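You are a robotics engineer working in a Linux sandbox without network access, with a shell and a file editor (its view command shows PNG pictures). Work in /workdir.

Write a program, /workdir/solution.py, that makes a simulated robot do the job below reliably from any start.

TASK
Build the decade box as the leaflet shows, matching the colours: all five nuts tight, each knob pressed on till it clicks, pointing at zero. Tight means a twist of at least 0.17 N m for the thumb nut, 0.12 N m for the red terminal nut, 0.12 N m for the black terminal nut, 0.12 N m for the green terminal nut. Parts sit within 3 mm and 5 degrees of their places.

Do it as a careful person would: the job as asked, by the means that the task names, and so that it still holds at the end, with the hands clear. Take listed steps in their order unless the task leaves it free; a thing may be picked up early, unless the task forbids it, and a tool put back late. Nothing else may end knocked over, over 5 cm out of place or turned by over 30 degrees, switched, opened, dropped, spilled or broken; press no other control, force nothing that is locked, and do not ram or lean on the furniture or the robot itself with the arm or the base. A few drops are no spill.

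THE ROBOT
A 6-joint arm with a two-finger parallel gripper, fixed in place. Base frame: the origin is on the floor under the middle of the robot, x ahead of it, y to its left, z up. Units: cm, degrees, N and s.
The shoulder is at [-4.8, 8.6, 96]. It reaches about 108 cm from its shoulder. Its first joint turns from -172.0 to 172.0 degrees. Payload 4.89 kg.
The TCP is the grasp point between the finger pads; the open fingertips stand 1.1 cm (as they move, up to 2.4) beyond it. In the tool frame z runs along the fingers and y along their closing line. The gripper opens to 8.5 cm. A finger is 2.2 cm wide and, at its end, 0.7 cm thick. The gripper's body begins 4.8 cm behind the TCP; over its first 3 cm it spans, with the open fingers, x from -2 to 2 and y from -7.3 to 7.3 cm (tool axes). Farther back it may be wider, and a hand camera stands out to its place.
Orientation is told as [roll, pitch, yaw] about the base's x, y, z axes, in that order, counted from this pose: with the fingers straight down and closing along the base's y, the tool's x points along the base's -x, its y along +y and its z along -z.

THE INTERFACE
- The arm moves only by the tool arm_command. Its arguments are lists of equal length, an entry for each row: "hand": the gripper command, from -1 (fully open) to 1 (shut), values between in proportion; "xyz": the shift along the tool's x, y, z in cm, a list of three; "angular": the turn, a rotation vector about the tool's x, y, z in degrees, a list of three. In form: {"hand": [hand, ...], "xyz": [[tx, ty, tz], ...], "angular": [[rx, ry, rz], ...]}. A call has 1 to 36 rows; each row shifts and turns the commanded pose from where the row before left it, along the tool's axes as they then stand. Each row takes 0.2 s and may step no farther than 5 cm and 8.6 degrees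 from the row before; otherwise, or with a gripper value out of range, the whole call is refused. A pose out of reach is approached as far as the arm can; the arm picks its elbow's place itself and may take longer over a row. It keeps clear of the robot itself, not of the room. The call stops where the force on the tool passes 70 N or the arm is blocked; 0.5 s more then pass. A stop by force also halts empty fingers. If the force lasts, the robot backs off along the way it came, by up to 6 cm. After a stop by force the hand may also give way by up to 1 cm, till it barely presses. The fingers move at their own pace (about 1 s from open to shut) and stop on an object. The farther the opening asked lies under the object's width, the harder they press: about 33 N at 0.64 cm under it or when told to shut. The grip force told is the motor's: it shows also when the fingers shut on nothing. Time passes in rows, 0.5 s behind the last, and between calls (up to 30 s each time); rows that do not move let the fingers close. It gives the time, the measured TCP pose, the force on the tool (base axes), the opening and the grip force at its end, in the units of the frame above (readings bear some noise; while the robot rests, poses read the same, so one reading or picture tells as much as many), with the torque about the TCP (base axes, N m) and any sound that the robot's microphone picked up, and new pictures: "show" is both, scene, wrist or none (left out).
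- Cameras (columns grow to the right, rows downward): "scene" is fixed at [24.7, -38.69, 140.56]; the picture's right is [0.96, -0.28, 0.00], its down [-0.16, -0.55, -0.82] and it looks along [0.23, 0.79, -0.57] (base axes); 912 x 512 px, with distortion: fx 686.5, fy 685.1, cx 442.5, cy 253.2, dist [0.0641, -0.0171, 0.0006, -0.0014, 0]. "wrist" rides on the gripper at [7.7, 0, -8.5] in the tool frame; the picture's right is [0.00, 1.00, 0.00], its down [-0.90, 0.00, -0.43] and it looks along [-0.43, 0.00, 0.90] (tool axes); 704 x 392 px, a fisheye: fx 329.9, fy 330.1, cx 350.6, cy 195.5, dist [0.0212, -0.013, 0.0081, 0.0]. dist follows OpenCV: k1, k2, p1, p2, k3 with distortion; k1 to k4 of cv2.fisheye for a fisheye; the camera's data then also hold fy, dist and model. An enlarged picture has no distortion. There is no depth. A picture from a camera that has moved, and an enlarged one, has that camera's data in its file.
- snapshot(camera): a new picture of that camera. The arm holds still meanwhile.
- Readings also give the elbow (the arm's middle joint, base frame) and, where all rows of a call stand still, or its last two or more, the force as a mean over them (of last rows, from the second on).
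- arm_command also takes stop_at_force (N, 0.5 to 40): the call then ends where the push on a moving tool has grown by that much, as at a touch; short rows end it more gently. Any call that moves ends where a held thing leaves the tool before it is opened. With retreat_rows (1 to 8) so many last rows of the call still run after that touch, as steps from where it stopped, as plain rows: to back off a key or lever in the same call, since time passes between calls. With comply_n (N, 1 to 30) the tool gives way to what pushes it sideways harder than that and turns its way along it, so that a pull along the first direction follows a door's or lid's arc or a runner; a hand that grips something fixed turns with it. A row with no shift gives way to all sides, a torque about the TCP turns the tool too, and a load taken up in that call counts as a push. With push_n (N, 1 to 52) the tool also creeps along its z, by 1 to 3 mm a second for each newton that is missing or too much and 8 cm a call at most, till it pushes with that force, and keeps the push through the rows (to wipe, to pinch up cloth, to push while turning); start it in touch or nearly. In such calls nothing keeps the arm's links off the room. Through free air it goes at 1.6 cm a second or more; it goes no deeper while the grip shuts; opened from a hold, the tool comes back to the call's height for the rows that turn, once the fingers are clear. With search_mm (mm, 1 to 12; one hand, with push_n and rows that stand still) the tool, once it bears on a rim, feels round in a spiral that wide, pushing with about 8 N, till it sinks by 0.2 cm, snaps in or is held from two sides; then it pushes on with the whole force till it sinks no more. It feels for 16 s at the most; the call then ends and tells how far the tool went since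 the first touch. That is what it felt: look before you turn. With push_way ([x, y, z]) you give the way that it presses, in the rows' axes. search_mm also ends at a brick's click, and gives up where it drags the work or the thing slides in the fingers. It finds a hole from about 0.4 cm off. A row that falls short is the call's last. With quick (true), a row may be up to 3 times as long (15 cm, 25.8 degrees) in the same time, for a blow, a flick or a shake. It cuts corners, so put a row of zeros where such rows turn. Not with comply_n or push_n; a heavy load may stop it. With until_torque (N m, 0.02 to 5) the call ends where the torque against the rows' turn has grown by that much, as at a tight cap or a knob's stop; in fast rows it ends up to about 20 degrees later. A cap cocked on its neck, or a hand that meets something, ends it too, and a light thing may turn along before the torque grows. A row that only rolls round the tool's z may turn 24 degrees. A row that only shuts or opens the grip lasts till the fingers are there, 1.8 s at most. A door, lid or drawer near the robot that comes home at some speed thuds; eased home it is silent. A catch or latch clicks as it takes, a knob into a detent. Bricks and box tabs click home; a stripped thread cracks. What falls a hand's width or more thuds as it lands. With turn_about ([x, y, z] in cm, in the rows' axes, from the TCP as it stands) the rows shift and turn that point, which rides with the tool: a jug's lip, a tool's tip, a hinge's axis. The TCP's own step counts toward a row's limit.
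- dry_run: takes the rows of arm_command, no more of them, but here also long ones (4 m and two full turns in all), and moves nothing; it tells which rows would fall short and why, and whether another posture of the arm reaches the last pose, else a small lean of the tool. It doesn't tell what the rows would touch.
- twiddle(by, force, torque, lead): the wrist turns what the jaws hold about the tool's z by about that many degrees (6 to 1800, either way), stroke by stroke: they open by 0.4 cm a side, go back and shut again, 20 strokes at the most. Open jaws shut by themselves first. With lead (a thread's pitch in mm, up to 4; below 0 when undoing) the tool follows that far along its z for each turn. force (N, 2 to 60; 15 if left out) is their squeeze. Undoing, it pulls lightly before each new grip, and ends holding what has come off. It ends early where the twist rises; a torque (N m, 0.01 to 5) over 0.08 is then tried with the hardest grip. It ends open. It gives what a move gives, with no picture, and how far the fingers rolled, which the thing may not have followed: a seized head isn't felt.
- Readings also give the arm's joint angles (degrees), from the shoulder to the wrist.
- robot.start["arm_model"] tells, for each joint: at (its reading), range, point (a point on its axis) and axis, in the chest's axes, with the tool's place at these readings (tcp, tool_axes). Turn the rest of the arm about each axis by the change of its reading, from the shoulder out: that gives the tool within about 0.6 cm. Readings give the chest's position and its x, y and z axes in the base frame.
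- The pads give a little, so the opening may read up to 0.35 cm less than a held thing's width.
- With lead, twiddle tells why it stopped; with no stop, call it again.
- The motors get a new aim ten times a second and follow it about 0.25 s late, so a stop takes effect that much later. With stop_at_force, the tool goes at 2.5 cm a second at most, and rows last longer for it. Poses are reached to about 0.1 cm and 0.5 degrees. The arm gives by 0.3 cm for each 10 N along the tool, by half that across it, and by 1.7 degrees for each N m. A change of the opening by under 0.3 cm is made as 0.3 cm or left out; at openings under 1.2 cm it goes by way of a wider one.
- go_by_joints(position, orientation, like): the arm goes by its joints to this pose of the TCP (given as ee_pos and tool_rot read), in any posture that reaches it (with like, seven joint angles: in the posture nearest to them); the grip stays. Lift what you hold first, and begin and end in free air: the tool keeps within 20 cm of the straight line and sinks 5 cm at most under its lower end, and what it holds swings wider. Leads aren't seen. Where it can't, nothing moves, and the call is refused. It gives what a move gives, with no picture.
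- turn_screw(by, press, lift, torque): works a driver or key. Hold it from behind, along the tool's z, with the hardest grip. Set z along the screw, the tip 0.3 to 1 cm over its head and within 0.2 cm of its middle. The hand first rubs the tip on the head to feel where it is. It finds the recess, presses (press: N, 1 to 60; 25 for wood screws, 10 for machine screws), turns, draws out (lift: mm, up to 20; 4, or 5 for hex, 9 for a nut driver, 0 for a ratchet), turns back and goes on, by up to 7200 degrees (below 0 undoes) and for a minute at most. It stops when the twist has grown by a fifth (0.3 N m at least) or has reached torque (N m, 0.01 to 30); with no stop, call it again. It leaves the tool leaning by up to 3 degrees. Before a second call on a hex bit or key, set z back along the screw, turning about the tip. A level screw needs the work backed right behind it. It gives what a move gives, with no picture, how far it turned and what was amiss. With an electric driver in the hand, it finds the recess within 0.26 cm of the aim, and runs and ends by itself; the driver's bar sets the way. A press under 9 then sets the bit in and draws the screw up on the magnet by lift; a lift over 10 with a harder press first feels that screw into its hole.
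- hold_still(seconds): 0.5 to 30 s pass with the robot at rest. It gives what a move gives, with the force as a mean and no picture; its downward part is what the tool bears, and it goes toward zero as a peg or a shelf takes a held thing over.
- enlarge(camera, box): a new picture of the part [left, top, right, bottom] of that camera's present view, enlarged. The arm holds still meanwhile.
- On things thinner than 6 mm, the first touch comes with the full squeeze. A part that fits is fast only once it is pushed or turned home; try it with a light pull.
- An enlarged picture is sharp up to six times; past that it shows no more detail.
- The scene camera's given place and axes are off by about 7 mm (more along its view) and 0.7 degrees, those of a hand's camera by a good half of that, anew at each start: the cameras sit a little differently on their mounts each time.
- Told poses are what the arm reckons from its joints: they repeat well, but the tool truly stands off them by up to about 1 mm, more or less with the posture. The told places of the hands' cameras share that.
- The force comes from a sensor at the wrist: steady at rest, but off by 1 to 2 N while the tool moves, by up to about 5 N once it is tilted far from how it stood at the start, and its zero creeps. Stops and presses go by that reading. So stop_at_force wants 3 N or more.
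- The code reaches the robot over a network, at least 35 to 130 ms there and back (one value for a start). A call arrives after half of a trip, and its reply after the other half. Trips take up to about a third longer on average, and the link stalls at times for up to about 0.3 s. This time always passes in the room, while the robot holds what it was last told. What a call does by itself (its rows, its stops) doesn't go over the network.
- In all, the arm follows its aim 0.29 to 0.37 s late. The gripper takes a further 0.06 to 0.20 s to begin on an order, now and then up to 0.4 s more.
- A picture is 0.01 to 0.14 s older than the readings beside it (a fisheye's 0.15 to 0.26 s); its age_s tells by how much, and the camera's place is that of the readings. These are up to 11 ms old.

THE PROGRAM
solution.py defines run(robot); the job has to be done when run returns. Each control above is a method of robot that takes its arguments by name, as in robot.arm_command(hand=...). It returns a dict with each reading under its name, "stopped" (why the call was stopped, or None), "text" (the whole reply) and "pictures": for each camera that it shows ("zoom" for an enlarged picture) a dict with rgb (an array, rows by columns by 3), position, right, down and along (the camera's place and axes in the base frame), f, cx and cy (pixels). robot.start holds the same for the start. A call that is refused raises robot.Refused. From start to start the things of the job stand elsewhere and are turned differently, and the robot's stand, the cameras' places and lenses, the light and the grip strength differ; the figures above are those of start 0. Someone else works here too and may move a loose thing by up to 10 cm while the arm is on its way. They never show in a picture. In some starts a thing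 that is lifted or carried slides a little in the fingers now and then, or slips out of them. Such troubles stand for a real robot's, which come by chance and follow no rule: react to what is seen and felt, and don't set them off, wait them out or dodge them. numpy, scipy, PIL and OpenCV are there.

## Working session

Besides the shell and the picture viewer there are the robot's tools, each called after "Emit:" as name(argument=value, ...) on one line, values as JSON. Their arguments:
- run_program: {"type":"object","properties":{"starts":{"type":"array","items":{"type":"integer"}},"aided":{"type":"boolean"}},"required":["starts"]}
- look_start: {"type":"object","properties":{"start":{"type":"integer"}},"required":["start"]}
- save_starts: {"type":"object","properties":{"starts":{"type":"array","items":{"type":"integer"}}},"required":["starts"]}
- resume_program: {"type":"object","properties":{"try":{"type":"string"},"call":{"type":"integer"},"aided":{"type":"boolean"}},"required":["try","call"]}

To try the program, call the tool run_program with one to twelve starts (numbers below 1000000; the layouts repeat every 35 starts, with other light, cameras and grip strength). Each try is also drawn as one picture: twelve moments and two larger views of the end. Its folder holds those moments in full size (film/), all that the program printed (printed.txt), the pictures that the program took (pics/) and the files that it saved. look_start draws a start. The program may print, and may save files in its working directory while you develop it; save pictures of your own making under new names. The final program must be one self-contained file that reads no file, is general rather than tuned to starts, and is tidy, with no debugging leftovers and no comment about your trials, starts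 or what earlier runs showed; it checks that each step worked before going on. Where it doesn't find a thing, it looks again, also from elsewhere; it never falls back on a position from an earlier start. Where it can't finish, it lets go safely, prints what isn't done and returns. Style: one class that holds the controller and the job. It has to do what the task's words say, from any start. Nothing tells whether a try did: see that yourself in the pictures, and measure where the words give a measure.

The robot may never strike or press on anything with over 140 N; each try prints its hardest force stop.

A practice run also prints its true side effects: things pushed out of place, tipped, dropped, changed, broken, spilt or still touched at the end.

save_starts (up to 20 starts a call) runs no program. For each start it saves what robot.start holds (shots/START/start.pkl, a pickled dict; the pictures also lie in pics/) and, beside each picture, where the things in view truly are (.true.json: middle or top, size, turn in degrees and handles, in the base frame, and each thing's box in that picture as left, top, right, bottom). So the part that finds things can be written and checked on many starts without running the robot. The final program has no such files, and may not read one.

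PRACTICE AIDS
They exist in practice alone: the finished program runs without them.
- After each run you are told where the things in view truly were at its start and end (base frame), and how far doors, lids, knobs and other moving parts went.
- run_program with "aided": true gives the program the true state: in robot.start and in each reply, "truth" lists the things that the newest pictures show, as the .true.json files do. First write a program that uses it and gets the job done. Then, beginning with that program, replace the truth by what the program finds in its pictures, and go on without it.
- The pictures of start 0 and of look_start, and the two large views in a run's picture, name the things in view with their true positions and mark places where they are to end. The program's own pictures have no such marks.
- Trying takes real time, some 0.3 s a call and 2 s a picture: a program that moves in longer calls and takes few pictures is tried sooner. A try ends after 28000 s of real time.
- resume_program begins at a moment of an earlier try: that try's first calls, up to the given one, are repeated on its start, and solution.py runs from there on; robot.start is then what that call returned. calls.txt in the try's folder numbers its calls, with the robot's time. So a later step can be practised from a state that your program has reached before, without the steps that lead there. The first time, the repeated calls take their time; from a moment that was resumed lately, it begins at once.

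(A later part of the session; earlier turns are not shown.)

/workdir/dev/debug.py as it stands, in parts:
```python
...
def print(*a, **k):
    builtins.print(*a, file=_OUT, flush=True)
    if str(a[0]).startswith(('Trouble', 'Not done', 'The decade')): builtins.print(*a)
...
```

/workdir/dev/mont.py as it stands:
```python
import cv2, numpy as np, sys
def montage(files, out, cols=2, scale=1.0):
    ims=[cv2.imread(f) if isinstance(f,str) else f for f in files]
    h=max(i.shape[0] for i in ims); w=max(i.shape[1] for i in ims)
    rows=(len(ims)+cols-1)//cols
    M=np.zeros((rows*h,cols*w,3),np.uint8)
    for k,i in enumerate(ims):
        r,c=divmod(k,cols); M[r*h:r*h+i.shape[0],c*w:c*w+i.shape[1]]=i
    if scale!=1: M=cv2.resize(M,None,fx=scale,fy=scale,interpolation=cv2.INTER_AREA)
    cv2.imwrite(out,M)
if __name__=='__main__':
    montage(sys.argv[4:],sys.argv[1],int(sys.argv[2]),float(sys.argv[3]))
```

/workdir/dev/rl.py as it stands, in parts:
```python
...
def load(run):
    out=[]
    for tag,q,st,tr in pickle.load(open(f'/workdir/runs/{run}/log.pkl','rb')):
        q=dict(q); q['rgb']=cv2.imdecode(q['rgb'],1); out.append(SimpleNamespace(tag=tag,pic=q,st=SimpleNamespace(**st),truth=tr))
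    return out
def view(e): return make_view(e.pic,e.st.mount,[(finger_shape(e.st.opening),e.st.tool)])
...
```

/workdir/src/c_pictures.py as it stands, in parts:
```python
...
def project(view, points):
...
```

```bash
cd /workdir && sed -n 1,300p src/e_builder.py
```

```text
# ---------------------------------------------------------------- the robot and the job

BENCH_GUESS = 74.0          # only for the first look; the bench's height is then measured
MOST_STRETCH = 81.3         # from the shoulder to the wrist
MOST_ROLL = 162.0
CARRY_HEIGHT = 8.2          # of the lowest point of the hand or its load, over the bench
LEANS = (0, -15, 15, -30, 30, -40, -50, -60)
DETOUR = 1.0                # the cost of standing a part elsewhere for a better grip
NUDGES = [(0, 0), (0.12, 0), (-0.12, 0), (0, 0.12), (0, -0.12)]


class DecadeBoxBuilder:
    def __init__(self, robot):
        self.robot = robot
        self.note(robot.start)
        self.aim, self.hand = self.tool.copy(), 8.5
        self.shoulder = np.add(robot.start["chest position"], robot.start["arm_model"]["point"][0])
        self.lens = make_view(robot.start["pictures"]["wrist"], np.eye(4))
        self.camera, self.mount = inverse(self.tool) @ self.lens.told, np.eye(4)
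        self.parts = list_parts()
        self.panel = next(part for part in self.parts if part.kind == "panel")
        self.bench, self.case, self.rest, self.site = BENCH_GUESS, None, None, None
        self.ground = self.distances = self.bare = None
        self.load = self.held = None            # the part in the fingers, and its pose in the tool frame
        self.play = np.eye(4)                   # the case's pose as seen from the panel that lies on it

    # ------------------------------------------------------------ moving

    def note(self, reply):
        self.reply, self.opening = reply, reply["gripper_width"]
        turn = Rotation.from_euler("xyz", reply["tool_rot"], degrees=True).as_rotvec(degrees=True)
        self.tool = pose(reply["ee_pos"], turn=turn) @ FINGERS_DOWN

    def posture(self, tool):
        """For a pose of the tool: how far the arm is stretched, its first joint and its last joint."""
        wrist = tool[:3, 3] - 24.2 * tool[:3, 2] - self.shoulder
        pan = bearing_of(wrist) - np.degrees(np.arcsin(min(1, 13.4 / length(wrist[:2]))))
        link = np.cross(heading(pan + 90), tool[:3, 2])
        link /= length(link)
        return SimpleNamespace(stretch=length(wrist + 10 * link - 13.4 * heading(pan + 90)), pan=pan,
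                               roll=-bearing_of(link @ tool[:3, :3]))

    def reaches(self, tool, spare=0.0):
        posture = self.posture(tool)
        return posture.stretch < MOST_STRETCH - spare and abs(posture.roll) < MOST_ROLL

    def turning(self, tool):
        """A small cost for the roll of the wrist that it takes to get there."""
        return abs(self.posture(tool).roll - self.posture(self.aim).roll) / 2000

    def drawn_in(self, tool):
        """The pose, drawn towards the robot as far as it takes to reach it."""
        while self.posture(tool).stretch > MOST_STRETCH and length((tool[:3, 3] - self.shoulder)[:2]) > 30:
            tool = shifted(tool, -0.1 * heading(bearing_of(tool[:3, 3] - self.shoulder)))
        return tool

    def path(self, start, goal, step=4.5, pivot=(0, 0, 0)):
        """Rows that take the tool's point `pivot` along a line, rolling the way that the last joint allows."""
        a, b = start @ pose(pivot), goal @ pose(pivot)
        swing = np.cross(a[:3, 2], b[:3, 2])
        swing *= np.degrees(np.arctan2(length(swing), a[:3, 2] @ b[:3, 2])) / max(length(swing), 1e-9)
        before, after = self.posture(start), self.posture(goal)
        twist = after.roll - before.roll - wrap(after.pan - before.pan)
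        twist += wrap(yaw_of(inverse(pose(turn=swing) @ a) @ b) - twist)
        count = int(max(length(b[:3, 3] - a[:3, 3]) / step, length(swing) / 5, 0 if not any(pivot) else abs(twist) / 6)) + 1
        spin = twist - np.clip(twist, -6.5 * count, 6.5 * count)
        shares = [(i / count, float(i > count // 2)) for i in range(1, count + 1)]
        spins = int(np.ceil(abs(spin) / 22))
        shares[count // 2:count // 2] = [(count // 2 / count, i / spins) for i in range(1, spins + 1)]
        rows = []
        for along, spun in shares:
            row = pose(turn=swing * along) @ a @ pose(yaw=(twist - spin) * along + spin * spun)
            row[:3, 3] = a[:3, 3] + along * (b[:3, 3] - a[:3, 3])
            rows.append(row @ inverse(pose(pivot)))
        return rows

    def send(self, rows, hands=None, **options):
        """Runs the rows, which are poses of the tool. Tells whether a touch or a twist ended them early."""
        hands = [float(1 - opening / 4.25) for opening in hands or [self.hand] * len(rows)]
        for first in range(0, len(rows), 36):
            batch, last = rows[first:first + 36], first + 36 >= len(rows)
            steps = [inverse(a) @ b for a, b in zip([self.aim, *batch], batch)]
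            self.note(self.robot.arm_command(
                hand=hands[first:first + 36], xyz=[step[:3, 3].round(5).tolist() for step in steps],
                angular=[turn_of(step).round(5).tolist() for step in steps],
                **{name: value for name, value in options.items() if last or name != "show"}))
            stopped = self.reply["stopped"] or ""
            if "on the row's line" in stopped and length(batch[-1][:3, 3] - self.aim[:3, 3]) > 0.01:
                way = batch[-1][:3, 3] - self.aim[:3, 3]
                self.aim = shifted(batch[-1], way * ((self.tool - batch[-1])[:3, 3] @ way) / (way @ way))
            else:
                self.aim = self.tool.copy() if stopped else batch[-1]
            if self.load and self.opening < self.load.width / 3:
                lost, self.load = self.load, None
                raise RuntimeError(f"the {lost.name} slipped out of the fingers")
            if stopped and "asked" not in stopped:
                raise RuntimeError(f"the arm stopped {stopped}")
            if stopped:
                return True
        return False

    def move(self, goal, step=4.5, still=0, **options):
        return self.send(self.path(self.aim, goal, step) + [goal] * still, **options)

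    def grip(self, opening):
        self.hand = opening
        self.send([self.aim])

    def trim(self, share):
        """Takes part of the miss between the aim and the measured pose as the aim's own error."""
        miss = inverse(self.aim) @ self.tool
        self.aim = self.aim @ pose(share * miss[:3, 3], turn=share * turn_of(miss))

    def settle(self, goal):
        """Brings the held part to rest as near to its place at this tool pose as the joints allow."""
        for _ in range(4):
            above = shifted(goal, 0.3 * UP)
            self.send(self.path(self.aim, above, 1.5) + [above] + self.path(above, goal, 0.11))
            miss = inverse(goal @ self.held) @ self.tool @ self.held
            if length(miss[:2, 3]) < 0.04 and abs(miss[2, 3]) < 0.1 and length(turn_of(miss)) < 0.4:
                return
            self.trim(0.6)

    def body(self):
        """Points that fill the hand and its load, in the tool frame."""
        load = [apply(self.held, fill(self.load.shape))] if self.load else []
        return np.concatenate([hand_points(max(self.opening, self.hand)), *load])

    def raised(self, tool, height=CARRY_HEIGHT):
        """The pose, lifted until the hand and its load are at least this high over the bench."""
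        body = self.body()
        tool = self.drawn_in(shifted(tool, max(0, self.bench + height - apply(tool, body)[:, 2].min()) * UP))
        while self.room(apply(tool, body), self.load).min() < 0.5 and tool[2, 3] < self.bench + 20:
            tool = self.drawn_in(shifted(tool, UP))
        return tool

    def travel(self, goal, **options):
        """Goes up, across at the lowest height that is clear of everything, and down to the goal."""
        pivot = tuple(self.held[:3, 3]) if self.load is self.panel else (0, 0, 0)
        body = self.body()
        for height in (CARRY_HEIGHT, 10.5, 13, 16):
            start, end = self.raised(self.aim, height), self.raised(goal, height)
            across = self.path(start, end, 3 if self.load else 4.5, pivot)
            points = np.concatenate([apply(row, body) for row in self.path(start, end, 1.5, pivot)])
            if self.room(points[points[:, 2] < self.bench + 15], self.load).min(initial=9) > 0.7:
                break
        self.send(self.path(self.aim, start, 2) + [start] + across + self.path(end, goal, 2) + [goal], **options)
        self.trim(0.3)

    # ------------------------------------------------------------ what stands where

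    def place_of(self, part, height):
        return self.case @ pose([*part.seat, height])

    def scene(self, but=None):
        """The things that have a model, as (shape, pose)."""
        things = [(case_shape(), self.case)] if self.case is not None else []
        if self.panel.placed:
            things = [([block("steel", (11, 5.6), 0, RIM)], self.case),
                      ([block("brass", (7, 4.5), 0, PANEL_REST)], self.rest)]
        for part in self.parts:
            if part is not but and part.placed:
                things.append((part.shape, self.place_of(part, part.home)))
            elif part is not but and part.pose is not None:
                things.append((part.shape, part.pose))
        return things

    def room(self, points, but=None):
        """How far each point is from the nearest thing, the bench apart."""
        gap = gaps(self.scene(but), points)
        if self.distances is not None:
            step = length(self.ground[1, 0] - self.ground[0, 0])
            cells = apply(inverse(self.site), points) / step + [*(np.array(self.bare.shape) - 1) / 2, 0]
            mapped = ndimage.map_coordinates(self.distances, np.moveaxis(cells, -1, 0), order=1, mode="nearest")
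            gap = np.minimum(gap, np.where(cells[..., 2] < self.distances.shape[2], mapped, np.inf))
        return gap

    def crowding(self, tool, opening, but):
        """What it costs to put the hand there: nothing with room to spare, 1 or more where it would touch."""
        points = apply(tool, hand_points(opening))
        squeeze = np.maximum(1.2 - self.room(points, but), 0)
        on_the_bench = (points[:, 2] < self.bench + 0.1) | ((points[:, 2] < self.bench + 1.5) & (
            length(points - tool[:3, 3]) > 5))
        return squeeze.max() ** 3 + 3 * (squeeze ** 2).mean() + 100 * on_the_bench.any()

    # ------------------------------------------------------------ looking

    def view_of(self, picture):
        return make_view(picture, self.mount, [(finger_shape(self.opening), self.tool)])

    def look_from(self, place, yaw):
        """A whole wrist picture from high over this place."""
        tool = self.drawn_in(pose([*place[:2], self.bench + 30], yaw) @ FINGERS_DOWN)
        self.hand = 8.5
        self.travel(tool, show="wrist")
        return self.view_of(self.reply["pictures"]["wrist"])

    def zoom(self, points):
        """An enlarged wrist picture that holds these points."""
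        self.lens.frame = self.tool @ self.camera @ self.mount
        pixels, size = project(self.lens, points), np.array(self.lens.looks.shape[::-1])
        low, high = np.clip(pixels.min(axis=0), 0, size - 30), np.clip(pixels.max(axis=0), 30, size)
        reply = self.robot.enlarge(camera="wrist", box=[int(value) for value in (*low, *high)])
        return self.view_of(reply["pictures"]["zoom"])

    def zoom_on(self, shape, frame, margin):
        points = fill(shape)
        return self.zoom(apply(frame, points[:, None] + margin * np.r_[np.eye(3), -np.eye(3)]).reshape(-1, 3))

    def find_panel(self):
        """Looks where the scene camera points, then further round the robot, until the panel is seen."""
        camera = self.robot.start["pictures"]["scene"]
        eye, along = np.array(camera["position"]), np.array(camera["along"])
        spot = eye + along * (self.bench - eye[2]) / along[2] - self.shoulder
        for change in (0, 25, -25, 50, -50, 75, -75):
            way = bearing_of(spot) + change
            place = self.shoulder + np.clip(length(spot[:2]) - 12, 45, 75) * heading(way)
            view = self.look_from(place, way)
            level = np.array([*place[:2], self.bench + PANEL_REST])
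            self.panel.pose = find_plate([view], self.panel.shape, level, 0.2, "light")
            if self.panel.pose is not None:
                return
        raise RuntimeError("the dial panel wasn't found")

    def calibrate(self):
        """Measures the camera's mount and the bench's height on the panel, from four sides."""
        middle, views = self.panel.pose[:3, 3], []
        for swing, tilt, distance in ((0, 0, 38), (-100, -15, 27), (0, 20, 23), (100, -15, 27)):
            tool = pose(yaw=bearing_of(middle - self.shoulder) + swing, turn=(0, tilt, 0)) @ FINGERS_DOWN
            camera = tool @ self.camera @ pose(turn=(14, 0, 0))
            self.travel(self.drawn_in(shifted(tool, middle - distance * camera[:3, 2] - camera[:3, 3])))
            views.append(self.zoom_on(self.panel.shape[:1], self.panel.pose, 1.5))
        self.mount, self.panel.pose = sit_of_camera(views, self.panel.pose)
        self.bench = self.panel.pose[2, 3] - PANEL_REST
        outward = yaw_of(self.panel.pose) + 90
        outward += 180 * (abs(wrap(outward - bearing_of(middle - self.shoulder))) > 90)
        self.site = pose([*self.panel.pose[:2, 3], self.bench], outward) @ pose([12, 0, 0])
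        self.ground = apply(self.site, grid(42, 58, 0.5))

    def survey(self, wide=False):
        """Looks over the bench from six places: finds the case, the panel and the loose parts, maps the rest."""
        stations = [(-17, 24), (4, 24), (4, 0), (4, -24), (-17, -24), (-17, 0)]
        if wide:
            stations = [(-24, 36), (-6, 40), (8, 14), (8, -14), (-6, -40), (-24, -36), (-24, -12), (-24, 12)]
        views = [self.look_from(apply(self.site, [x, y, 0]), yaw_of(self.site)) for x, y in stations]
        level = self.site[:3, 3]
        panel = find_plate(views, self.panel.shape, level + UP * (RIM if self.panel.placed else PANEL_REST), 0.2, "light")
        case = panel if self.panel.placed else find_plate(views, case_shape(), level, BOARD_TOP, "green")
        if panel is None or case is None:
            raise RuntimeError("the case or the panel wasn't found")
        self.case = pose([*case[:2, 3], self.bench], yaw_of(case))
        if not self.panel.placed:
            self.panel.pose = pose([*panel[:2, 3], self.bench + PANEL_REST], yaw_of(panel))
        plates = [([block("steel", (11, 5.6), 0, RIM)], self.case), (self.panel.shape[:1], panel)]
        loose = [part for part in self.parts if not part.placed and part is not self.panel]
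        find_parts(views, self.ground, loose, plates)
        self.distances, self.bare = map_obstacles(views, self.ground, [*plates, *self.scene()])

    def measure_case(self):
        """Measures the case afresh from where the hand is: by its inside, or by the panel and the posts."""
        load = [(self.load.shape, self.tool @ self.held)] if self.load else []
        on_top = self.panel.placed
        others = load + [(part.shape, self.place_of(part, part.home)) for part in self.parts
                         if part.placed and part is not self.panel and (part.kind == "deck") != on_top]
        lid = pose([0, 0, RIM])
        shape, guess = (self.panel.shape, self.case @ inverse(self.play) @ lid) if on_top else (case_shape(), self.case)
        view = self.zoom_on([block("steel", (10, 5), 0 if not on_top else RIM, RIM)], self.case, 0.5)
        result = fit([view], shape, guess, (1, 1, 0, 0, 0, 3), others, (0.6, 0.3, 0.12, 0.06, 0.04), 0.2)
        if result.share < 0.35:
            raise RuntimeError("the case isn't where it was")
        self.case = result.pose
        if on_top:
            box = result.pose @ inverse(lid)
            bare = [part.seat for part in self.parts if part.kind == "terminal nut" and not part.placed]
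            posts = [disc("brass", 0.24, 5.8, POST_TOP - 0.1, at) for at in bare]
            if posts:
                found = fit([self.zoom_on(posts, box, 1)], posts, box, (0.2, 0.2, 0, 0, 0, 0),
                            [(shape, result.pose), *others], (0.15, 0.08, 0.04), 0.05)
                if found.share > 0.5 and length((found.pose - box)[:3, 3]) < 0.2:
                    self.play = inverse(box) @ found.pose
            self.case = box @ self.play

    def measure_loose(self, part, any_turn=False):
        """Measures a loose part from close by, with the hand over it."""
        others, guess = self.scene(part), part.pose
        view = self.zoom_on(part.shape, guess, 1.2)
        if part is not self.panel:
            guess = match([view], part.shape, standing(part, guess[:3, 3], 30) if any_turn else [guess],
                          others, 0.8, 0.1)[1]
        if any_turn:
            guess = best_turn(view, part, guess, others)
        result = fit([view], part.shape, guess, (1, 1, 0, 0, 0, 8 * part.keyed), others,
                     (0.4, 0.2, 0.1, 0.05, 0.04), 0.2 if part is self.panel else 0.1)
        if result.share < 0.5:
            part.not_at.append(part.pose[:3, 3])
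            raise RuntimeError(f"the {part.name} isn't where it was")
        part.pose = result.pose

    def measure_load(self):
        """Measures how the part lies in the fingers now."""
```

```bash
cd /workdir && sed -n 300,560p src/e_builder.py; cat dev/debug.py dev/rl.py dev/ed.py dev/t3.py dev/tight.py dev/mk.sh dev/build.sh
```

```text
        """Measures how the part lies in the fingers now."""
        part, guess, others = self.load, self.tool @ self.held, self.scene(self.load)
        view = self.zoom_on(part.shape, guess, 0.5)
        spacing, large = 0.2 if part is self.panel else 0.07, part.kind in ("deck", "panel")
        steady = fit([view], part.shape, guess, (0.3, 0.3, 0.3 * large, 3 * large, 3 * large, 8 * part.keyed),
                     others, (0.15, 0.08, 0.04), spacing)
        slid = fit([view], part.shape, guess, (1, 1, 1, 10, 10, 8 * part.keyed),
                   others, (0.6, 0.3, 0.15, 0.08, 0.04), spacing)
        best = slid if slid.share > steady.share + (0 if large else 0.12) else steady
        if best.share < 0.5:
            raise RuntimeError(f"the {part.name} has shifted in the fingers")
        self.held = inverse(self.tool) @ best.pose

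    # ------------------------------------------------------------ picking up and putting down

    def grasp_on(self, part, yaw, tilt):
        """The tool's pose for a grip on a small part, leaning by `tilt` about the closing line."""
        lean = np.sin(np.radians(tilt))
        tips = pose([0.8 * lean, 0, part.grip + 1.1 * abs(lean)], turn=(0, -tilt, 0))
        return pose(part.pose[:3, 3], yaw) @ tips @ FINGERS_DOWN @ pose([0, 0, -fingertip(part.width)])

    def seating(self, part, held):
        """The cheapest way to hold the part at its place in the case: (cost, the part's pose there)."""
        place = self.place_of(part, part.stops)
        options = [(np.inf, place)]
        for spin in [0] if part.keyed else range(0, 360, 30):
            tool = place @ pose(yaw=spin) @ inverse(held)
            if self.reaches(tool):
                cost = self.crowding(tool, part.width + 0.7, part) + self.turning(tool)
                options.append((cost, place @ pose(yaw=spin)))
        return min(options, key=lambda option: option[0])

    def plan_grasp(self, part):
        """The best grip. One that leans, or that won't do for seating the part, costs a detour."""
        options = []
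        if part is self.panel:
            grasps = [part.pose @ pose([x, 0.6, part.grip + fingertip(part.width)], yaw) @ FINGERS_DOWN
                      for x, _ in HANDLES for yaw in (90, -90)]
        else:
            grasps = [self.grasp_on(part, yaw, tilt) for tilt in LEANS for yaw in range(0, 360, 10)]
        for tool in grasps:
            lean = tilt_of(tool @ FINGERS_DOWN)
            cost = (lean > 1) * DETOUR + lean / 200 + self.turning(tool)
            if self.reaches(tool, 0.3) and all(cost < other for other, _ in options):
                cost += self.crowding(tool, part.width + 1.2, part)
                if part.keyed and lean < 1:
                    seating = self.seating(part, inverse(tool) @ part.pose)[0]
                    cost += seating if part is self.panel else min(seating, DETOUR)
                options.append((cost, tool))
        cost, tool = min(options, key=lambda option: option[0], default=(np.inf, None))
        if cost > 50:
            raise RuntimeError(f"the {part.name} is out of reach")
        return tool

    def pick(self, part):
        if part.pose is None:
            raise RuntimeError(f"the {part.name} wasn't found")
        self.hand = part.width + 1.2
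        if part.kind in ("deck", "knob"):
            self.travel(self.raised(self.plan_grasp(part) @ pose([-6, 0, 0])))
            self.measure_loose(part, any_turn=True)
        grasp = self.plan_grasp(part)
        self.travel(self.raised(grasp))
        grip = inverse(part.pose) @ grasp
        self.measure_loose(part)
        grasp = part.pose @ grip
        above = shifted(grasp, (2.5 if part is self.panel else 1.6) * UP)
        if self.send(self.path(self.aim, self.raised(grasp)) + self.path(self.raised(grasp), above, 0.5), stop_at_force=6):
            raise RuntimeError(f"the hand met something on its way to the {part.name}")
        self.trim(0.8)
        if self.move(grasp, 0.3, stop_at_force=6):
            raise RuntimeError(f"the fingers met something beside the {part.name}")
        self.grip(0)
        if abs(self.opening - part.width) > 0.25:
            self.grip(part.width + 1.2)
            raise RuntimeError(f"the fingers didn't close on the {part.name}")
        self.load, self.held = part, inverse(self.tool) @ part.pose
        self.held[1, 3] *= part is self.panel
        self.rest, part.pose = part.pose if part is self.panel else self.rest, None

    def release(self):
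        """Opens the fingers a little and lifts them clear."""
        width, self.load = self.opening, None
        self.grip(width + 0.7)
        self.move(self.raised(self.aim), 1.5, still=2)

    def free_place(self):
        """A pose on bare bench for the held part, near by, with room for the hand and in easy reach."""
        here = self.tool @ self.held
        step = length(self.ground[1, 0] - self.ground[0, 0])
        room = np.minimum(step * ndimage.distance_transform_edt(self.bare), gaps(self.scene(), self.ground + 0.5 * UP, 6))
        away = length((self.ground - self.shoulder)[..., :2])
        score = 8 * np.minimum(room, 5) - length(self.ground - here[:3, 3]) * 0.5 + 100
        options = []
        for cell in peaks(score * (away > 42) * (away < 86), 9, 0)[:8]:
            later = np.mean([self.crowding(pose(self.ground[cell] + 3.5 * UP, yaw) @ FINGERS_DOWN, 3.7, None)
                             for yaw in range(0, 360, 45)])
            for yaw in range(0, 360, 20):
                place = pose(self.ground[cell], yaw)
                tool = place @ inverse(self.held)
                if self.reaches(tool, 1):
                    cost = self.crowding(tool, self.load.width + 0.7, None) + self.turning(tool)
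                    options.append((cost + later - score[cell] / 40, place))
        if not options:
            raise RuntimeError(f"there is no place for the {self.load.name}")
        return min(options, key=lambda option: option[0])[1]

    def put_down(self):
        """Stands the held part on the bench, or lays the panel back on its rest."""
        part = self.load
        place = self.rest if part is self.panel else self.free_place()
        tool = place @ inverse(self.held)
        self.travel(self.raised(tool))
        self.move(shifted(tool, 1.5 * UP), 0.5, stop_at_force=6) or self.move(shifted(tool, -UP), 0.15, stop_at_force=3)
        part.pose = place
        self.release()

    # ------------------------------------------------------------ the steps

    def fetch(self, part):
        """Ends holding the part with upright fingers. One that needs a leaning grip is first stood nearer."""
        for _ in range(3):
            self.pick(part)
            if tilt_of(self.held @ FINGERS_DOWN) < 5 and self.seating(part, self.held)[0] < 1.2 * DETOUR:
                return
            self.put_down()
        raise RuntimeError(f"no grip on the {part.name} lets it be put in its place")

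    def lower_onto(self, part):
        """Lowers the held part onto its pin or into its seat, and checks by the depth that it went on."""
        spin = inverse(self.place_of(part, part.stops)) @ self.seating(part, self.held)[1]

        def tool_at(height, nudge=(0, 0)):
            return self.place_of(part, height) @ spin @ inverse(self.held) @ pose([*nudge, 0])

        for _ in range(2):
            self.travel(self.raised(tool_at(part.meets, (0, 0) if part is self.panel else (-2, 0))))
            if part is not self.panel:
                self.measure_case()
            self.measure_load()
            self.move(self.raised(tool_at(part.meets)))
            for nudge in NUDGES:
                self.settle(tool_at(part.meets + 0.25, nudge))
                if not self.move(tool_at(part.stops - 0.7, nudge), 0.12, stop_at_force=3.5):
                    raise RuntimeError(f"the {part.name} met nothing at its place")
                foot = (inverse(self.case) @ self.tool @ self.held)[2, 3]
                if foot < part.stops + min(0.25, 0.45 * (part.meets - part.stops)):
                    return
        raise RuntimeError(f"the {part.name} wouldn't go onto its place")

    def run_down(self, part):
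        """Spins the nut down its thread in long strokes, till it bears."""
        axis, self.load = self.tool @ self.held, None
        self.hand = part.width + 0.7
        tool = pose(axis[:3, 3], yaw_of(self.tool)) @ pose([0, 0, part.grip + fingertip(part.width)]) @ FINGERS_DOWN
        self.grip(self.hand)
        self.move(tool, 0.1, still=1)
        turned = 0.0
        while turned < 3000:
            self.trim(0.5 * (turned == 0))
            back = -MOST_ROLL - self.posture(self.aim).roll
            sag = (self.tool - tool)[2, 3] + turned / 360 * PITCH - self.reply["ft_force"][2] / 29
            start = shifted(self.aim, -np.clip(0.7 * sag, -0.2, 0.2) * UP)
            rows = [start @ pose(yaw=back * i / 14) for i in range(15)]
            self.send([self.aim, *rows, rows[-1]], [self.hand] * 16 + [0])
            before = self.posture(self.tool).roll
            bears = self.send([self.aim @ pose(yaw=2 * MOST_ROLL * i / 14) for i in range(1, 15)], [0] * 14,
                              until_torque=0.08)
            turned += self.posture(self.tool).roll - before
            if abs(self.opening - part.width) > 0.25:
                part.placed = False
                raise RuntimeError(f"the {part.name} came off its thread")
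            if bears:
                return

    def tighten(self, part):
        """Twists the nut till the wrist feels well over the torque that counts as tight."""
        for margin in (1.45, 1.3, 1.15, 1.1):
            self.note(self.robot.twiddle(by=360, force=15, torque=round(part.tight * margin, 3), lead=10 * PITCH))
            self.aim, self.hand = self.tool.copy(), self.opening
            if "rose to the torque asked" in (self.reply["stopped"] or ""):
                return
        raise RuntimeError(f"the {part.name} didn't come tight")

    def press(self, part):
        """Presses the knob till it clicks: in the grip, and failing that with the shut fingers on its cap."""
        for depth in (1.1, 0.3):
            self.move(shifted(self.aim, -depth * UP), 0.1, still=2)
            if self.reply.get("heard"):
                self.move(shifted(self.tool, 0.05 * UP), 0.3)
                return
        self.move(shifted(self.tool, 0.05 * UP), 0.3)
        self.release()
        self.grip(0)
        cap = pose(self.place_of(part, part.home + 1.75 + fingertip(0))[:3, 3], yaw_of(self.aim)) @ FINGERS_DOWN
        self.move(shifted(cap, 0.5 * UP), 0.3)
        self.move(shifted(cap, -1.8 * UP), 0.1, stop_at_force=32)
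        if not self.reply.get("heard"):
            raise RuntimeError(f"the {part.name} didn't click")

    def confirm(self, part):
        """Checks by eye that the part sits at its place."""
        self.measure_case()
        if part is not self.panel:
            place = self.place_of(part, part.home)
            result = fit([self.zoom_on(part.shape, place, 0.8)], part.shape, place,
                         (0.3, 0.3, 0.3, 0, 0, 8 * part.keyed), self.scene(part))
            miss = inverse(place) @ result.pose
            if result.share < 0.4 or length(miss[:3, 3]) > 0.3 or abs(yaw_of(miss)) > 5:
                raise RuntimeError(f"the {part.name} isn't seen at its place")

    def install(self, part):
        if not part.placed:
            if part is self.panel:
                grasp = self.plan_grasp(part)
                self.travel(self.raised(self.place_of(part, part.home) @ inverse(part.pose) @ grasp))
                self.measure_case()
            self.fetch(part)
            self.lower_onto(part)
            part.placed = True
            if part.kind == "knob":
                self.press(part)
            elif part.kind.endswith("nut"):
                self.run_down(part)
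                self.tighten(part)
            self.release()
        self.confirm(part)
        part.done = True

    def clear_hand(self):
        """Puts down what is held and lifts the hand clear."""
        if self.load:
            self.put_down()
        self.release()

    def build(self):
        try:
            self.find_panel()
            self.calibrate()
            self.survey()
            for part in self.parts:
                for attempt in range(5):
                    try:
                        if attempt:
                            self.clear_hand()
                            self.survey(wide=attempt % 2 == 0)
                        self.install(part)
                        break
                    except (RuntimeError, self.robot.Refused) as trouble:
                        print(f"Trouble: {trouble}.")
                else:
                    break
        finally:
            self.clear_hand()
            self.move(self.raised(self.aim, 16))
        missing = [part.name for part in self.parts if not part.done]
        print("Not done: " + ", ".join(missing) + "." if missing else "The decade box is built.")


def run(robot):
    DecadeBoxBuilder(robot).build()


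# ---- development wrapper
import pickle, time
np.set_printoptions(precision=3, suppress=True, linewidth=190)
import builtins
_OUT = open('debug.txt', 'w')
def print(*a, **k):
    builtins.print(*a, file=_OUT, flush=True)
    if str(a[0]).startswith(('Trouble', 'Not done', 'The decade')): builtins.print(*a)
_CALLS = []; _LOG = []; _S = SimpleNamespace(b=None, truth=None, tag='')
def _state(b):
    return dict(tool=b.tool, opening=b.opening, mount=b.mount, case=b.case, held=b.held, load=b.load and b.load.name, bench=b.bench, time=b.reply['time'], play=b.play, site=b.site, rest=b.rest,
                parts=[(p.name, p.pose, p.placed) for p in b.parts])
def _true(*names):
    for t in _S.truth or []:
        if all(n in t['name'] for n in names): print('      TRUE', t['name'], t['centre'], t['yaw'], t['tilt'], t['foot_top_z'])
class _Robot:
    def __init__(s, robot): s._r = robot; s.start = robot.start; s.Refused = robot.Refused; s.n = 0
    def __getattr__(s, name):
        def call(**k):
            r = getattr(s._r, name)(**k); s.n += 1; _CALLS.append((s.n, name, _S.tag, {a: v for a, v in k.items() if a not in ('xyz', 'angular', 'hand')}, {a: v for a, v in r.items() if a not in ('pictures', 'truth')}))
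            if r.get('truth'): _S.truth = r['truth']
            if 'ee_pos' in r and (r['stopped'] or r.get('heard') or name != 'arm_command' or _S.tag in ('press', 'run_down')):
                print('    #%d' % s.n, name, 't', r['time'], r['ee_pos'], r['tool_rot'], 'F', r['ft_force'], 'Tz', r['torque'][2], 'w', r['gripper_width'], 'g', r['grip_force'], r.get('heard', ''), r.get('fingers rolled', ''), (r['stopped'] or '')[:150].replace("; the commanded pose now lies on the row's line, as far along as the tool got", ''))
            return r
        return call
_fit = fit
def fit(views, shape, guess, slack, *a, **k):
    r = _fit(views, shape, guess, slack, *a, **k)
    if _S.tag.startswith(('measure', 'confirm')):
        d = inverse(guess) @ r.pose; print('      fit', _S.tag, len(_LOG) - 1, d[:3, 3], turn_of(d).round(2), 'share %.2f' % r.share, sum(len(e.local) for e in r.edges))
    return r
def _wrap(name):
    f = getattr(DecadeBoxBuilder, name)
    def g(b, *a, **k):
        old, _S.tag = _S.tag, name; part = a[0] if a and hasattr(a[0], 'kind') else None; t0 = time.time()
        if name in ('install', 'pick', 'lower_onto', 'put_down', 'survey', 'run_down', 'press', 'tighten'): print(' ' * (name != 'install') * 2 + name, part.name if part else '', 't', b.reply['time'], '#%d' % b.robot.n, flush=True)
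        try: r = f(b, *a, **k)
        finally: _S.tag = old
        if name == 'calibrate': print('mount', b.mount[:3, 3], turn_of(b.mount), 'bench', b.bench)
        if name == 'survey': print('   case', b.case[:3, 3], yaw_of(b.case), [(p.name, None if p.pose is None else p.pose[:2, 3].round(1).tolist()) for p in b.parts if not p.placed])
        if name == 'survey' and b.reply['time'] > 45: [print('      TRUE', t['name'], t['centre'], t['yaw'], t['tilt'], t['foot_top_z']) for t in _S.truth or [] if t['tilt']]
        if name == 'plan_grasp': print('    grasp', r[:3, 3], 'yaw %.0f lean %.0f' % (yaw_of(r), tilt_of(r @ FINGERS_DOWN)), 'crowd %.2f' % b.crowding(r, part.width + 1.2, part), 'stretch %.1f roll %.0f' % (b.posture(r).stretch, b.posture(r).roll), '%.1fs' % (time.time() - t0))
        if name == 'pick': print('    held', b.held[:3, 3], 'w', b.opening, 'g', b.reply['grip_force'])
        if name == 'settle': m = inverse(a[0] @ b.held) @ b.tool @ b.held; print('    settled', m[:3, 3], turn_of(m).round(2), 't', b.reply['time'])
        if name == 'lower_onto': print('    foot', (inverse(b.place_of(part, 0)) @ b.tool @ b.held)[:3, 3])
        if name in ('measure_loose', 'confirm') and part is not b.panel: _true(*part.name.replace('brass', '').split())
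        if name == 'measure_load': _true(*b.load.name.replace('brass', '').replace('white', '').split()); print('      think', apply(b.tool @ b.held, bounds(b.load.shape)[0]), 'yaw %.1f tilt %.1f' % (yaw_of(b.tool @ b.held), tilt_of(b.tool @ b.held)))
        return r
    setattr(DecadeBoxBuilder, name, g)
for _n in ('install', 'pick', 'lower_onto', 'put_down', 'survey', 'run_down', 'press', 'calibrate', 'plan_grasp', 'settle', 'measure_loose', 'measure_load', 'measure_case', 'confirm', 'find_panel', 'tighten'):
    _wrap(_n)
_view_of = DecadeBoxBuilder.view_of
def _logged(b, picture):
    q = dict(picture); q['rgb'] = cv2.imencode('.png', picture['rgb'])[1]; _LOG.append((_S.tag, q, _state(b), _S.truth)); return _view_of(b, picture)
DecadeBoxBuilder.view_of = _logged
def run(robot):
    b = DecadeBoxBuilder(_Robot(robot))
    b.parts = b.parts if LIMIT is None else b.parts
    if LIMIT is not None:
        inner = b.install
        def limited(part):
            if [p is part for p in b.parts].index(True) >= LIMIT: raise KeyboardInterrupt
            inner(part)
        b.install = limited
    try: b.build()
    except KeyboardInterrupt: print('limit reached')
    finally: pickle.dump(_LOG, open('log.pkl', 'wb')); pickle.dump(_CALLS, open('calls.pkl', 'wb'))
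# helpers to replay logs of the debug build
import sys,pickle,time
sys.path.insert(0,'/workdir'); sys.path.insert(0,'/workdir/dev')
from lib import *
from mont import montage
np.set_printoptions(precision=3,suppress=True,linewidth=190)
def load(run):
    out=[]
    for tag,q,st,tr in pickle.load(open(f'/workdir/runs/{run}/log.pkl','rb')):
        q=dict(q); q['rgb']=cv2.imdecode(q['rgb'],1); out.append(SimpleNamespace(tag=tag,pic=q,st=SimpleNamespace(**st),truth=tr))
    return out
def view(e): return make_view(e.pic,e.st.mount,[(finger_shape(e.st.opening),e.st.tool)])
class Stub:
    Refused=KeyError
    def __init__(s,k): s.start=pickle.load(open(f'/workdir/shots/{k%35}/start.pkl','rb'))
def builder(run,e):
    b=DecadeBoxBuilder(Stub(int(run.split('start')[1]))); s=e.st
    b.tool=s.tool; b.aim=s.tool.copy(); b.opening=s.opening; b.mount=s.mount; b.case=s.case; b.held=s.held; b.bench=s.bench; b.play=s.play
    for p,(n,po,pl) in zip(b.parts,s.parts): p.pose=po; p.placed=pl
    b.load=next((p for p in b.parts if p.name==s.load and p.pose is None and not p.placed),None) or next((p for p in b.parts if p.name==s.load),None)
    b.rest=getattr(s,'rest',None); b.site=getattr(s,'site',None)
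    if b.site is not None: b.ground=apply(b.site,grid(42,58,0.5))
    return b
def draw(e,results=(),scale=1):
    im=cv2.resize(e.pic['rgb'][...,::-1].copy(),None,fx=scale,fy=scale)
    for r in results:
        for ed in r.edges:
            px=project(ed.view,apply(r.pose,ed.local))
            for p,g in zip(px,ed.good): cv2.circle(im,tuple(int(v) for v in np.rint((p+.5)*scale-.5)),1,(0,255,0) if g else (255,0,255),-1)
    return im
import lib
RES=[]
_f=lib.fit
def _fit(views,shape,guess,*a,**k):
    r=_f(views,shape,guess,*a,**k); r.guess=guess; RES.append(r); return r
lib.fit=_fit
def resurvey(run,L,first):
    """a builder after the survey whose first picture is L[first]"""
    e0=next(e for e in L if e.tag=='survey'); b=builder(run,L[first])
    if b.site is None:
        P=e0.st.parts[4][1]; outward=yaw_of(P)+90; outward+=180*(abs(wrap(outward-bearing_of(P[:3,3]-b.shoulder)))>90)
        b.site=pose([*P[:2,3],b.bench],outward)@pose([12,0,0]); b.ground=apply(b.site,grid(42,58,0.5))
    n=0
    while first+n<len(L) and L[first+n].tag=='survey': n+=1
    it=iter(L[first:first+n]); b.look_from=lambda *a: view(next(it)); b.survey(wide=n==8); return b
def mapimage(b,scale=3):
    h=((b.distances<0).sum(axis=2)*0.5); im=cv2.applyColorMap(np.clip(h*16,0,255).astype(np.uint8),cv2.COLORMAP_JET); im[h==0]=(90,90,90); im[b.bare]=(200,200,200)
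    im[gaps(b.scene(),b.ground+0.4*UP)<0]=(255,255,255) ; return cv2.resize(im[::-1,::-1],None,fx=scale,fy=scale,interpolation=cv2.INTER_NEAREST)
def sub(path,a,b,n=1):
    s=open(path).read(); assert s.count(a)>=1,(path,a); open(path,'w').write(s.replace(a,b) if n==0 else s.replace(a,b,n))
def between(path,a,b,new):
    s=open(path).read(); i=s.index(a); j=s.index(b,i); open(path,'w').write(s[:i]+new+s[j:])
A,B,C,D,E=('/workdir/src/%s.py'%n for n in('a_geometry','b_models','c_pictures','d_finding','e_builder'))
DBG='/workdir/dev/debug.py'
# kinematic stand-in robot that replays the survey pictures; checks rows and planning
import sys,pickle
sys.path.insert(0,'/workdir'); sys.path.insert(0,'/workdir/dev')
from lib import *
import time
np.set_printoptions(precision=2,suppress=True,linewidth=170)
def tool_of(r):
    R=np.eye(4); R[:3,:3]=Rotation.from_euler('xyz',r['tool_rot'],degrees=True).as_matrix(); return shifted(R@FINGERS_DOWN,r['ee_pos'])
class Fake:
    Refused=KeyError
    def __init__(s,k): s.start=pickle.load(open(f'shots/{k}/start.pkl','rb')); s.T=tool_of(s.start); s.t=0; s.w=8.5; s.worst=[0,0]
    def arm_command(s,hand,xyz,angular,**o):
        assert len(hand)==len(xyz)<=36
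        for h,x,a in zip(hand,xyz,angular):
            pure=length(x)<1e-4 and length(a[:2])<1e-4
            assert length(x)<=5 and length(a)<=(24 if pure else 8.6),(x,a)
            s.T=s.T@pose(x,turn=a); s.t+=0.2; p=s.b.posture(s.T); s.worst=[max(s.worst[0],p.stretch),max(s.worst[1],abs(p.roll))]
        s.t+=0.5; s.w=max((1-hand[-1])*4.25,s.width if hand[-1]==1 else 0)
        return dict(stopped=None,time=s.t,ee_pos=s.T[:3,3],tool_rot=Rotation.from_matrix((s.T@FINGERS_DOWN)[:3,:3]).as_euler('xyz',degrees=True),gripper_width=s.w,ft_force=[0,0,0],heard='snap')
for k in sys.argv[1:]:
    L=pickle.load(open(f'runs/016_start{k}/log.pkl','rb')); r=Fake(k); b=DecadeBoxBuilder(r); r.b=b
    V=[make_view(p,np.eye(4),[(finger_shape(x['gripper_width']),tool_of(x))]) for tag,p,x,t in L]
    b.panel.pose=find_plate(V[1:2],panel_shape(),np.array([*L[1][2]['ee_pos'][:2],75.4]),0.2,'light')
    it=iter(V[8:]); b.zoom=lambda p: next(it); b.calibrate()
    for v in V: v.frame=v.told@b.mount
    it=iter(V[2:8]); b.look_from=lambda *a: next(it); t0=time.time(); b.survey(); print('survey',time.time()-t0,'t',r.t)
    for n in("measure_case","measure_load","measure_loose","confirm","tighten","lower_onto"): setattr(b,n,lambda *a,**k:None)
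    pg=b.plan_grasp
    def plan(part):
        t0=time.time(); g=pg(part); plan.last='[yaw %.0f lean %.0f crowd %.2f %.1fs]'%(yaw_of(g),tilt_of(g@FINGERS_DOWN),b.crowding(g,part.width+1.2,part),time.time()-t0)
        if plan.last[:20] not in plan.all: plan.all+=plan.last
        return g
    b.plan_grasp=plan
    for p in b.parts:
        r.width=p.width; t=r.t; plan.all=''; at=None if p.pose is None else p.pose[:2,3]; t0=time.time()
        try: b.install(p)
        except RuntimeError as e: print('  TROUBLE',e); b.load=None
        print(' ',p.name,at,plan.all,'%.0f s'%(r.t-t),'cpu %.1f'%(time.time()-t0))
    print('worst',r.worst,r.t)
from rl import *
import glob
for run in sys.argv[1:]:
    L=load(run); C=pickle.load(open(f'runs/{run}/calls.pkl','rb')); out=[]
    for i,e in enumerate(L):
        if e.tag!='measure_load' or 'nut' not in e.st.load: continue
        def near(e2,P):
            c=[t for t in e2.truth or [] if 'nut' in t['name'] and length(np.array(t['centre'][:2])-P[:2])<1.2]
            return c[0] if c else None
        P=(e.st.tool@e.st.held)[:3,3]; t0=near(e,P)
        j=next((j for j in range(i+1,len(L)) if L[j].tag in('confirm','measure_load')),None)
        if j is None or L[j].tag!='confirm': continue
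        Q=L[j].st.tool[:3,3]; t1=next((near(x,Q) for x in L[j-2:j+8] if x.st.time>=L[j].st.time and near(x,Q)),None)
        if t0 is None:
            k=max(k for k in range(i) if L[k].tag=='measure_loose'); t0=near(L[k],L[k].st.tool[:3,3])
            if t0: t0=dict(t0,yaw=t0['yaw']+yaw_of(e.st.tool)-yaw_of(L[k].st.tool))
        cs=[c for c in C if 'time' in c[4] and e.st.time<c[4]['time']<=L[j].st.time]
        tw=[c[4]['fingers rolled'] for c in cs if c[1]=='twiddle']; own=[c for c in cs if c[2]=='run_down' and 'until_torque' in c[3]]
        out.append('%s %s n%d %s'%(e.st.load[:7],'%.0f'%wrap(t0['yaw']-t1['yaw']) if t0 and t1 else '?',len(own),[int(x) for x in tw]))
    print(run,'g',next(c[4]['grip_force'] for c in C if c[4].get('grip_force',0)>10),' | '.join(out))
#!/bin/sh
cd /workdir; dev/build.sh; cat dev/lib.py dev/debug.py > solution.py; echo "LIMIT = ${1:-None}" >> solution.py; python3 -c "import ast;ast.parse(open('solution.py').read())"
#!/bin/sh
cd /workdir; cat src/[a-z]_*.py > ${1:-dev/lib.py}
```

```bash
cd /workdir && for s in 0 1 2 3 4 5 6 7 10 15 16 19; do echo "== $s"; grep -n -B3 -A1 "left the tool" runs/018_start$s/debug.txt | cut -c1-220; grep "Trouble" runs/018_start$s/debug.txt | cut -c1-150; done; ls runs | tail -30
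```

```text
== 0
Trouble: the red deck isn't where it was.
Trouble: the green terminal nut didn't come tight.
== 1
Trouble: the fingers didn't close on the red terminal nut.
== 2
389-      TRUE red terminal nut [50.0, 11.9, 75.0] -103.0 0 [74.0, 76.1]
390-    held [ 0.015 -0.     3.11 ] w 1.76 g 39.8
391-  lower_onto red terminal nut t 672.8 #310
392:    #311 arm_command t 674.5 [49.94, 11.89, 85.28] [0.5, -0.1, -69.9] F [-0.9, 0.4, -0.7] Tz -0.02 w 0.0 g 24.5   stopped in row 6: the held thing left the tool; the commanded pose is now the measured one
393-Trouble: the red terminal nut slipped out of the fingers.
Trouble: the white panel has shifted in the fingers.
Trouble: the red terminal nut slipped out of the fingers.
Trouble: the red terminal nut wasn't found.
Trouble: -1.1600000000000001 is not a number from -1 to 1.
Trouble: -1.1600000000000001 is not a number from -1 to 1.
Trouble: -1.1600000000000001 is not a number from -1 to 1.
== 3
Trouble: the red deck isn't where it was.
Trouble: the green deck wouldn't go onto its place.
== 4
Trouble: the fingers didn't close on the red collar.
Trouble: the hand met something on its way to the blue knob.
Trouble: the hand met something on its way to the blue knob.
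Trouble: the hand met something on its way to the blue knob.
Trouble: the hand met something on its way to the blue knob.
Trouble: the hand met something on its way to the blue knob.
== 5
== 6
== 7
Trouble: the green deck isn't where it was.
== 10
69-      TRUE red switch deck [87.5, 25.5, 76.7] -60.0 0 [74.0, 79.3]
70-    held [0.03  0.    4.885] w 2.2 g 29.9
71-  lower_onto red deck t 87.5 #34
72:    #35 arm_command t 90.0 [86.39, 32.35, 87.15] [0.0, -0.1, 21.3] F [-0.4, 0.4, -0.4] Tz 0.0 w 0.0 g 21.4   stopped in row 9: the held thing left the tool; the commanded pose is now the measured one
73-Trouble: the red deck slipped out of the fingers.
Trouble: the red deck slipped out of the fingers.
Trouble: the red deck wasn't found.
Trouble: -1.1576470588235295 is not a number from -1 to 1.
Trouble: -1.1576470588235295 is not a number from -1 to 1.
Trouble: -1.1576470588235295 is not a number from -1 to 1.
== 15
Trouble: the yellow deck isn't where it was.
== 16
Trouble: the fingers didn't close on the red deck.
Trouble: the fingers didn't close on the red deck.
== 19
Trouble: the fingers didn't close on the red collar.
006_start0
007_start0
008_start0
009_start0
010_start0
011_start0
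012_start0
013_start0
014_start0
015_start0
016_start1
016_start2
016_start3
016_start4
017_start0
017_start1
017_start2
017_start6
018_start0
018_start1
018_start10
018_start15
018_start16
018_start19
018_start2
018_start3
018_start4
018_start5
018_start6
018_start7
```

View /workdir/start0/pics/000_scene.png

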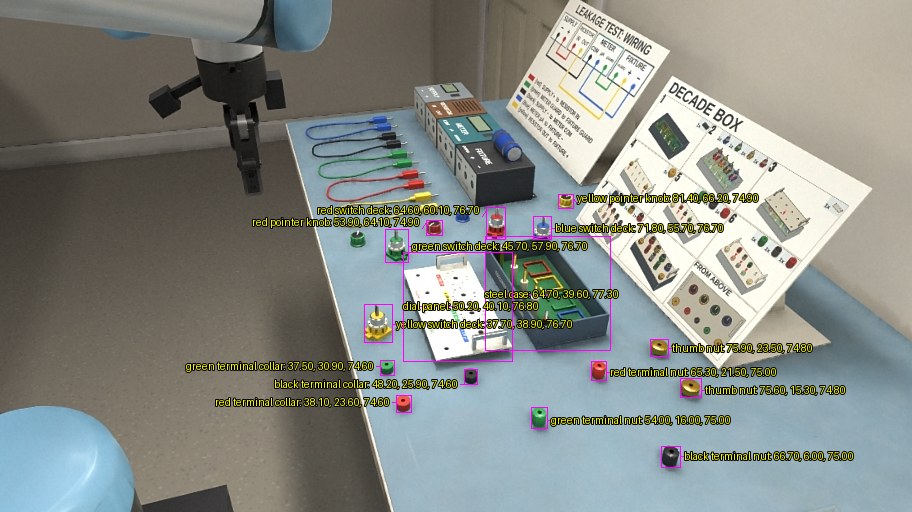

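```bash
cd /workdir && cat > dev/_a.py <<'EOF'
from rl import *
ims=[]
for run,nm in(('018_start2','red terminal nut'),('018_start10','red switch deck')):
    L=load(run); idx=[i for i,e in enumerate(L) if e.tag=='survey']; print(run,len(L),idx)
    tr=[t for e in L[idx[-6]:] for t in e.truth if t['name']==nm][0]; print(tr)
    for i in idx[-6:]:
        v=view(L[i]); px=project(v,np.array(tr['centre'],float))
        x,y=np.clip(px,(40,40),(663,351)).astype(int)
        ims.append(cv2.resize(L[i].pic['rgb'][y-40:y+40,x-40:x+40,::-1],None,fx=3,fy=3,interpolation=cv2.INTER_CUBIC))
cv2.imwrite('/tmp/a.png',np.vstack([np.hstack(ims[:6]),np.hstack(ims[6:])]))
EOF
python3 dev/_a.py; grep -n -A14 "install white panel" runs/018_start2/debug.txt | cut -c1-200;  grep -n -B6 -A3 "has shifted" runs/018_start2/debug.txt | cut -c1-200
```

```text
018_start2 93 [5, 6, 7, 8, 9, 10, 40, 41, 42, 43, 44, 45, 87, 88, 89, 90, 91, 92]
{'name': 'red terminal nut', 'centre': [50.7, 10.0, 74.9], 'size': [1.8, 1.8, 2.1], 'yaw': -161.0, 'tilt': 90, 'foot_top_z': [73.7, 76.2]}
018_start10 21 [5, 6, 7, 8, 9, 10, 15, 16, 17, 18, 19, 20]
{'name': 'red switch deck', 'centre': [89.9, 21.4, 75.4], 'size': [3.0, 3.7, 5.3], 'yaw': 118.0, 'tilt': 92, 'foot_top_z': [73.9, 77.0]}
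199:install white panel t 211.9 #114
200-    grasp [54.411 46.154 78.209] yaw 179 lean 0 crowd 0.00 stretch 55.9 roll -147 0.0s
201-      fit measure_case 37 [-0.045 -0.053  0.   ] [0.  0.  0.1] share 0.59 472
202-  pick white panel t 214.9 #116
203-    grasp [54.411 46.154 78.209] yaw 179 lean 0 crowd 0.00 stretch 55.9 roll -147 0.0s
204-      fit measure_loose 38 [-0.294 -0.007  0.   ] [0.   0.   0.17] share 0.63 695
205-    held [-0.638 10.104  2.908] w 0.59 g 38.8
206-  lower_onto white panel t 226.3 #121
207-      fit measure_load 39 [ 0.026  0.113 -0.076] [-3.09 -0.56 -0.45] share 0.21 561
208-      fit measure_load 39 [ 0.056  0.091 -0.633] [-6.24 -2.9   1.01] share 0.40 584
209-Trouble: the white panel has shifted in the fingers.
210-  put_down  t 234.2 #123
211-    #126 arm_command t 247.2 [54.43, 46.54, 78.9] [0.2, 0.3, 179.9] F [0.0, -0.4, -1.5] Tz 0.0 w 0.59 g 39.3   stopped in row 9: the force on the tool changed by as much as was asked
212-  survey  t 252.8 #130
213-   case [69.354 37.195 73.95 ] 101.73206803704414 [('white panel', [53.9, 36.1]), ('brass thumb nut', [74.0, 9.4]), ('brass thumb nut', [80.4, 30.0]), ('red collar', [78.2, 14.0]), ('black collar'
214:install white panel t 271.4 #136
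215-    grasp [54.49  46.233 78.209] yaw 180 lean 0 crowd 0.00 stretch 56.0 roll -148 0.0s
216-      fit measure_case 46 [ 0.163 -0.061  0.   ] [0.   0.   0.27] share 0.67 446
217-  pick white panel t 284.1 #138
218-    grasp [54.49  46.233 78.209] yaw 180 lean 0 crowd 0.00 stretch 56.0 roll -148 0.0s
219-      fit measure_loose 47 [-0.349 -0.014  0.   ] [0.   0.   0.12] share 0.60 675
220-    held [-0.551 10.128  2.88 ] w 0.59 g 39.5
221-  lower_onto white panel t 296.9 #143
222-      fit measure_load 48 [ 0.071  0.057 -0.144] [-0.46  0.42 -0.13] share 0.80 564
223-      fit measure_load 48 [ 0.07   0.053 -0.148] [-0.47  0.4  -0.14] share 0.79 564
224-      TRUE dial panel [69.2, 37.5, 83.5] 103.0 0 [82.0, 85.0]
225-      think [69.233 37.374 83.386] yaw 102.3 tilt 0.6
226-    settled [-0.047  0.13  -0.015] [-0.16  0.02  0.38] t 313.1
227-    #151 arm_command t 318.6 [71.02, 27.22, 81.27] [0.5, 0.5, 11.9] F [-0.3, 0.2, -1.1] Tz 0.0 w 0.59 g 38.8   stopped in row 25: the force on the tool changed by as much as was asked
228-    foot [-0.042  0.019  4.381]
203-    grasp [54.411 46.154 78.209] yaw 179 lean 0 crowd 0.00 stretch 55.9 roll -147 0.0s
204-      fit measure_loose 38 [-0.294 -0.007  0.   ] [0.   0.   0.17] share 0.63 695
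205-    held [-0.638 10.104  2.908] w 0.59 g 38.8
206-  lower_onto white panel t 226.3 #121
207-      fit measure_load 39 [ 0.026  0.113 -0.076] [-3.09 -0.56 -0.45] share 0.21 561
208-      fit measure_load 39 [ 0.056  0.091 -0.633] [-6.24 -2.9   1.01] share 0.40 584
209:Trouble: the white panel has shifted in the fingers.
210-  put_down  t 234.2 #123
211-    #126 arm_command t 247.2 [54.43, 46.54, 78.9] [0.2, 0.3, 179.9] F [0.0, -0.4, -1.5] Tz 0.0 w 0.59 g 39.3   stopped in row 9: the force on the tool changed by as much as was asked
212-  survey  t 252.8 #130
```

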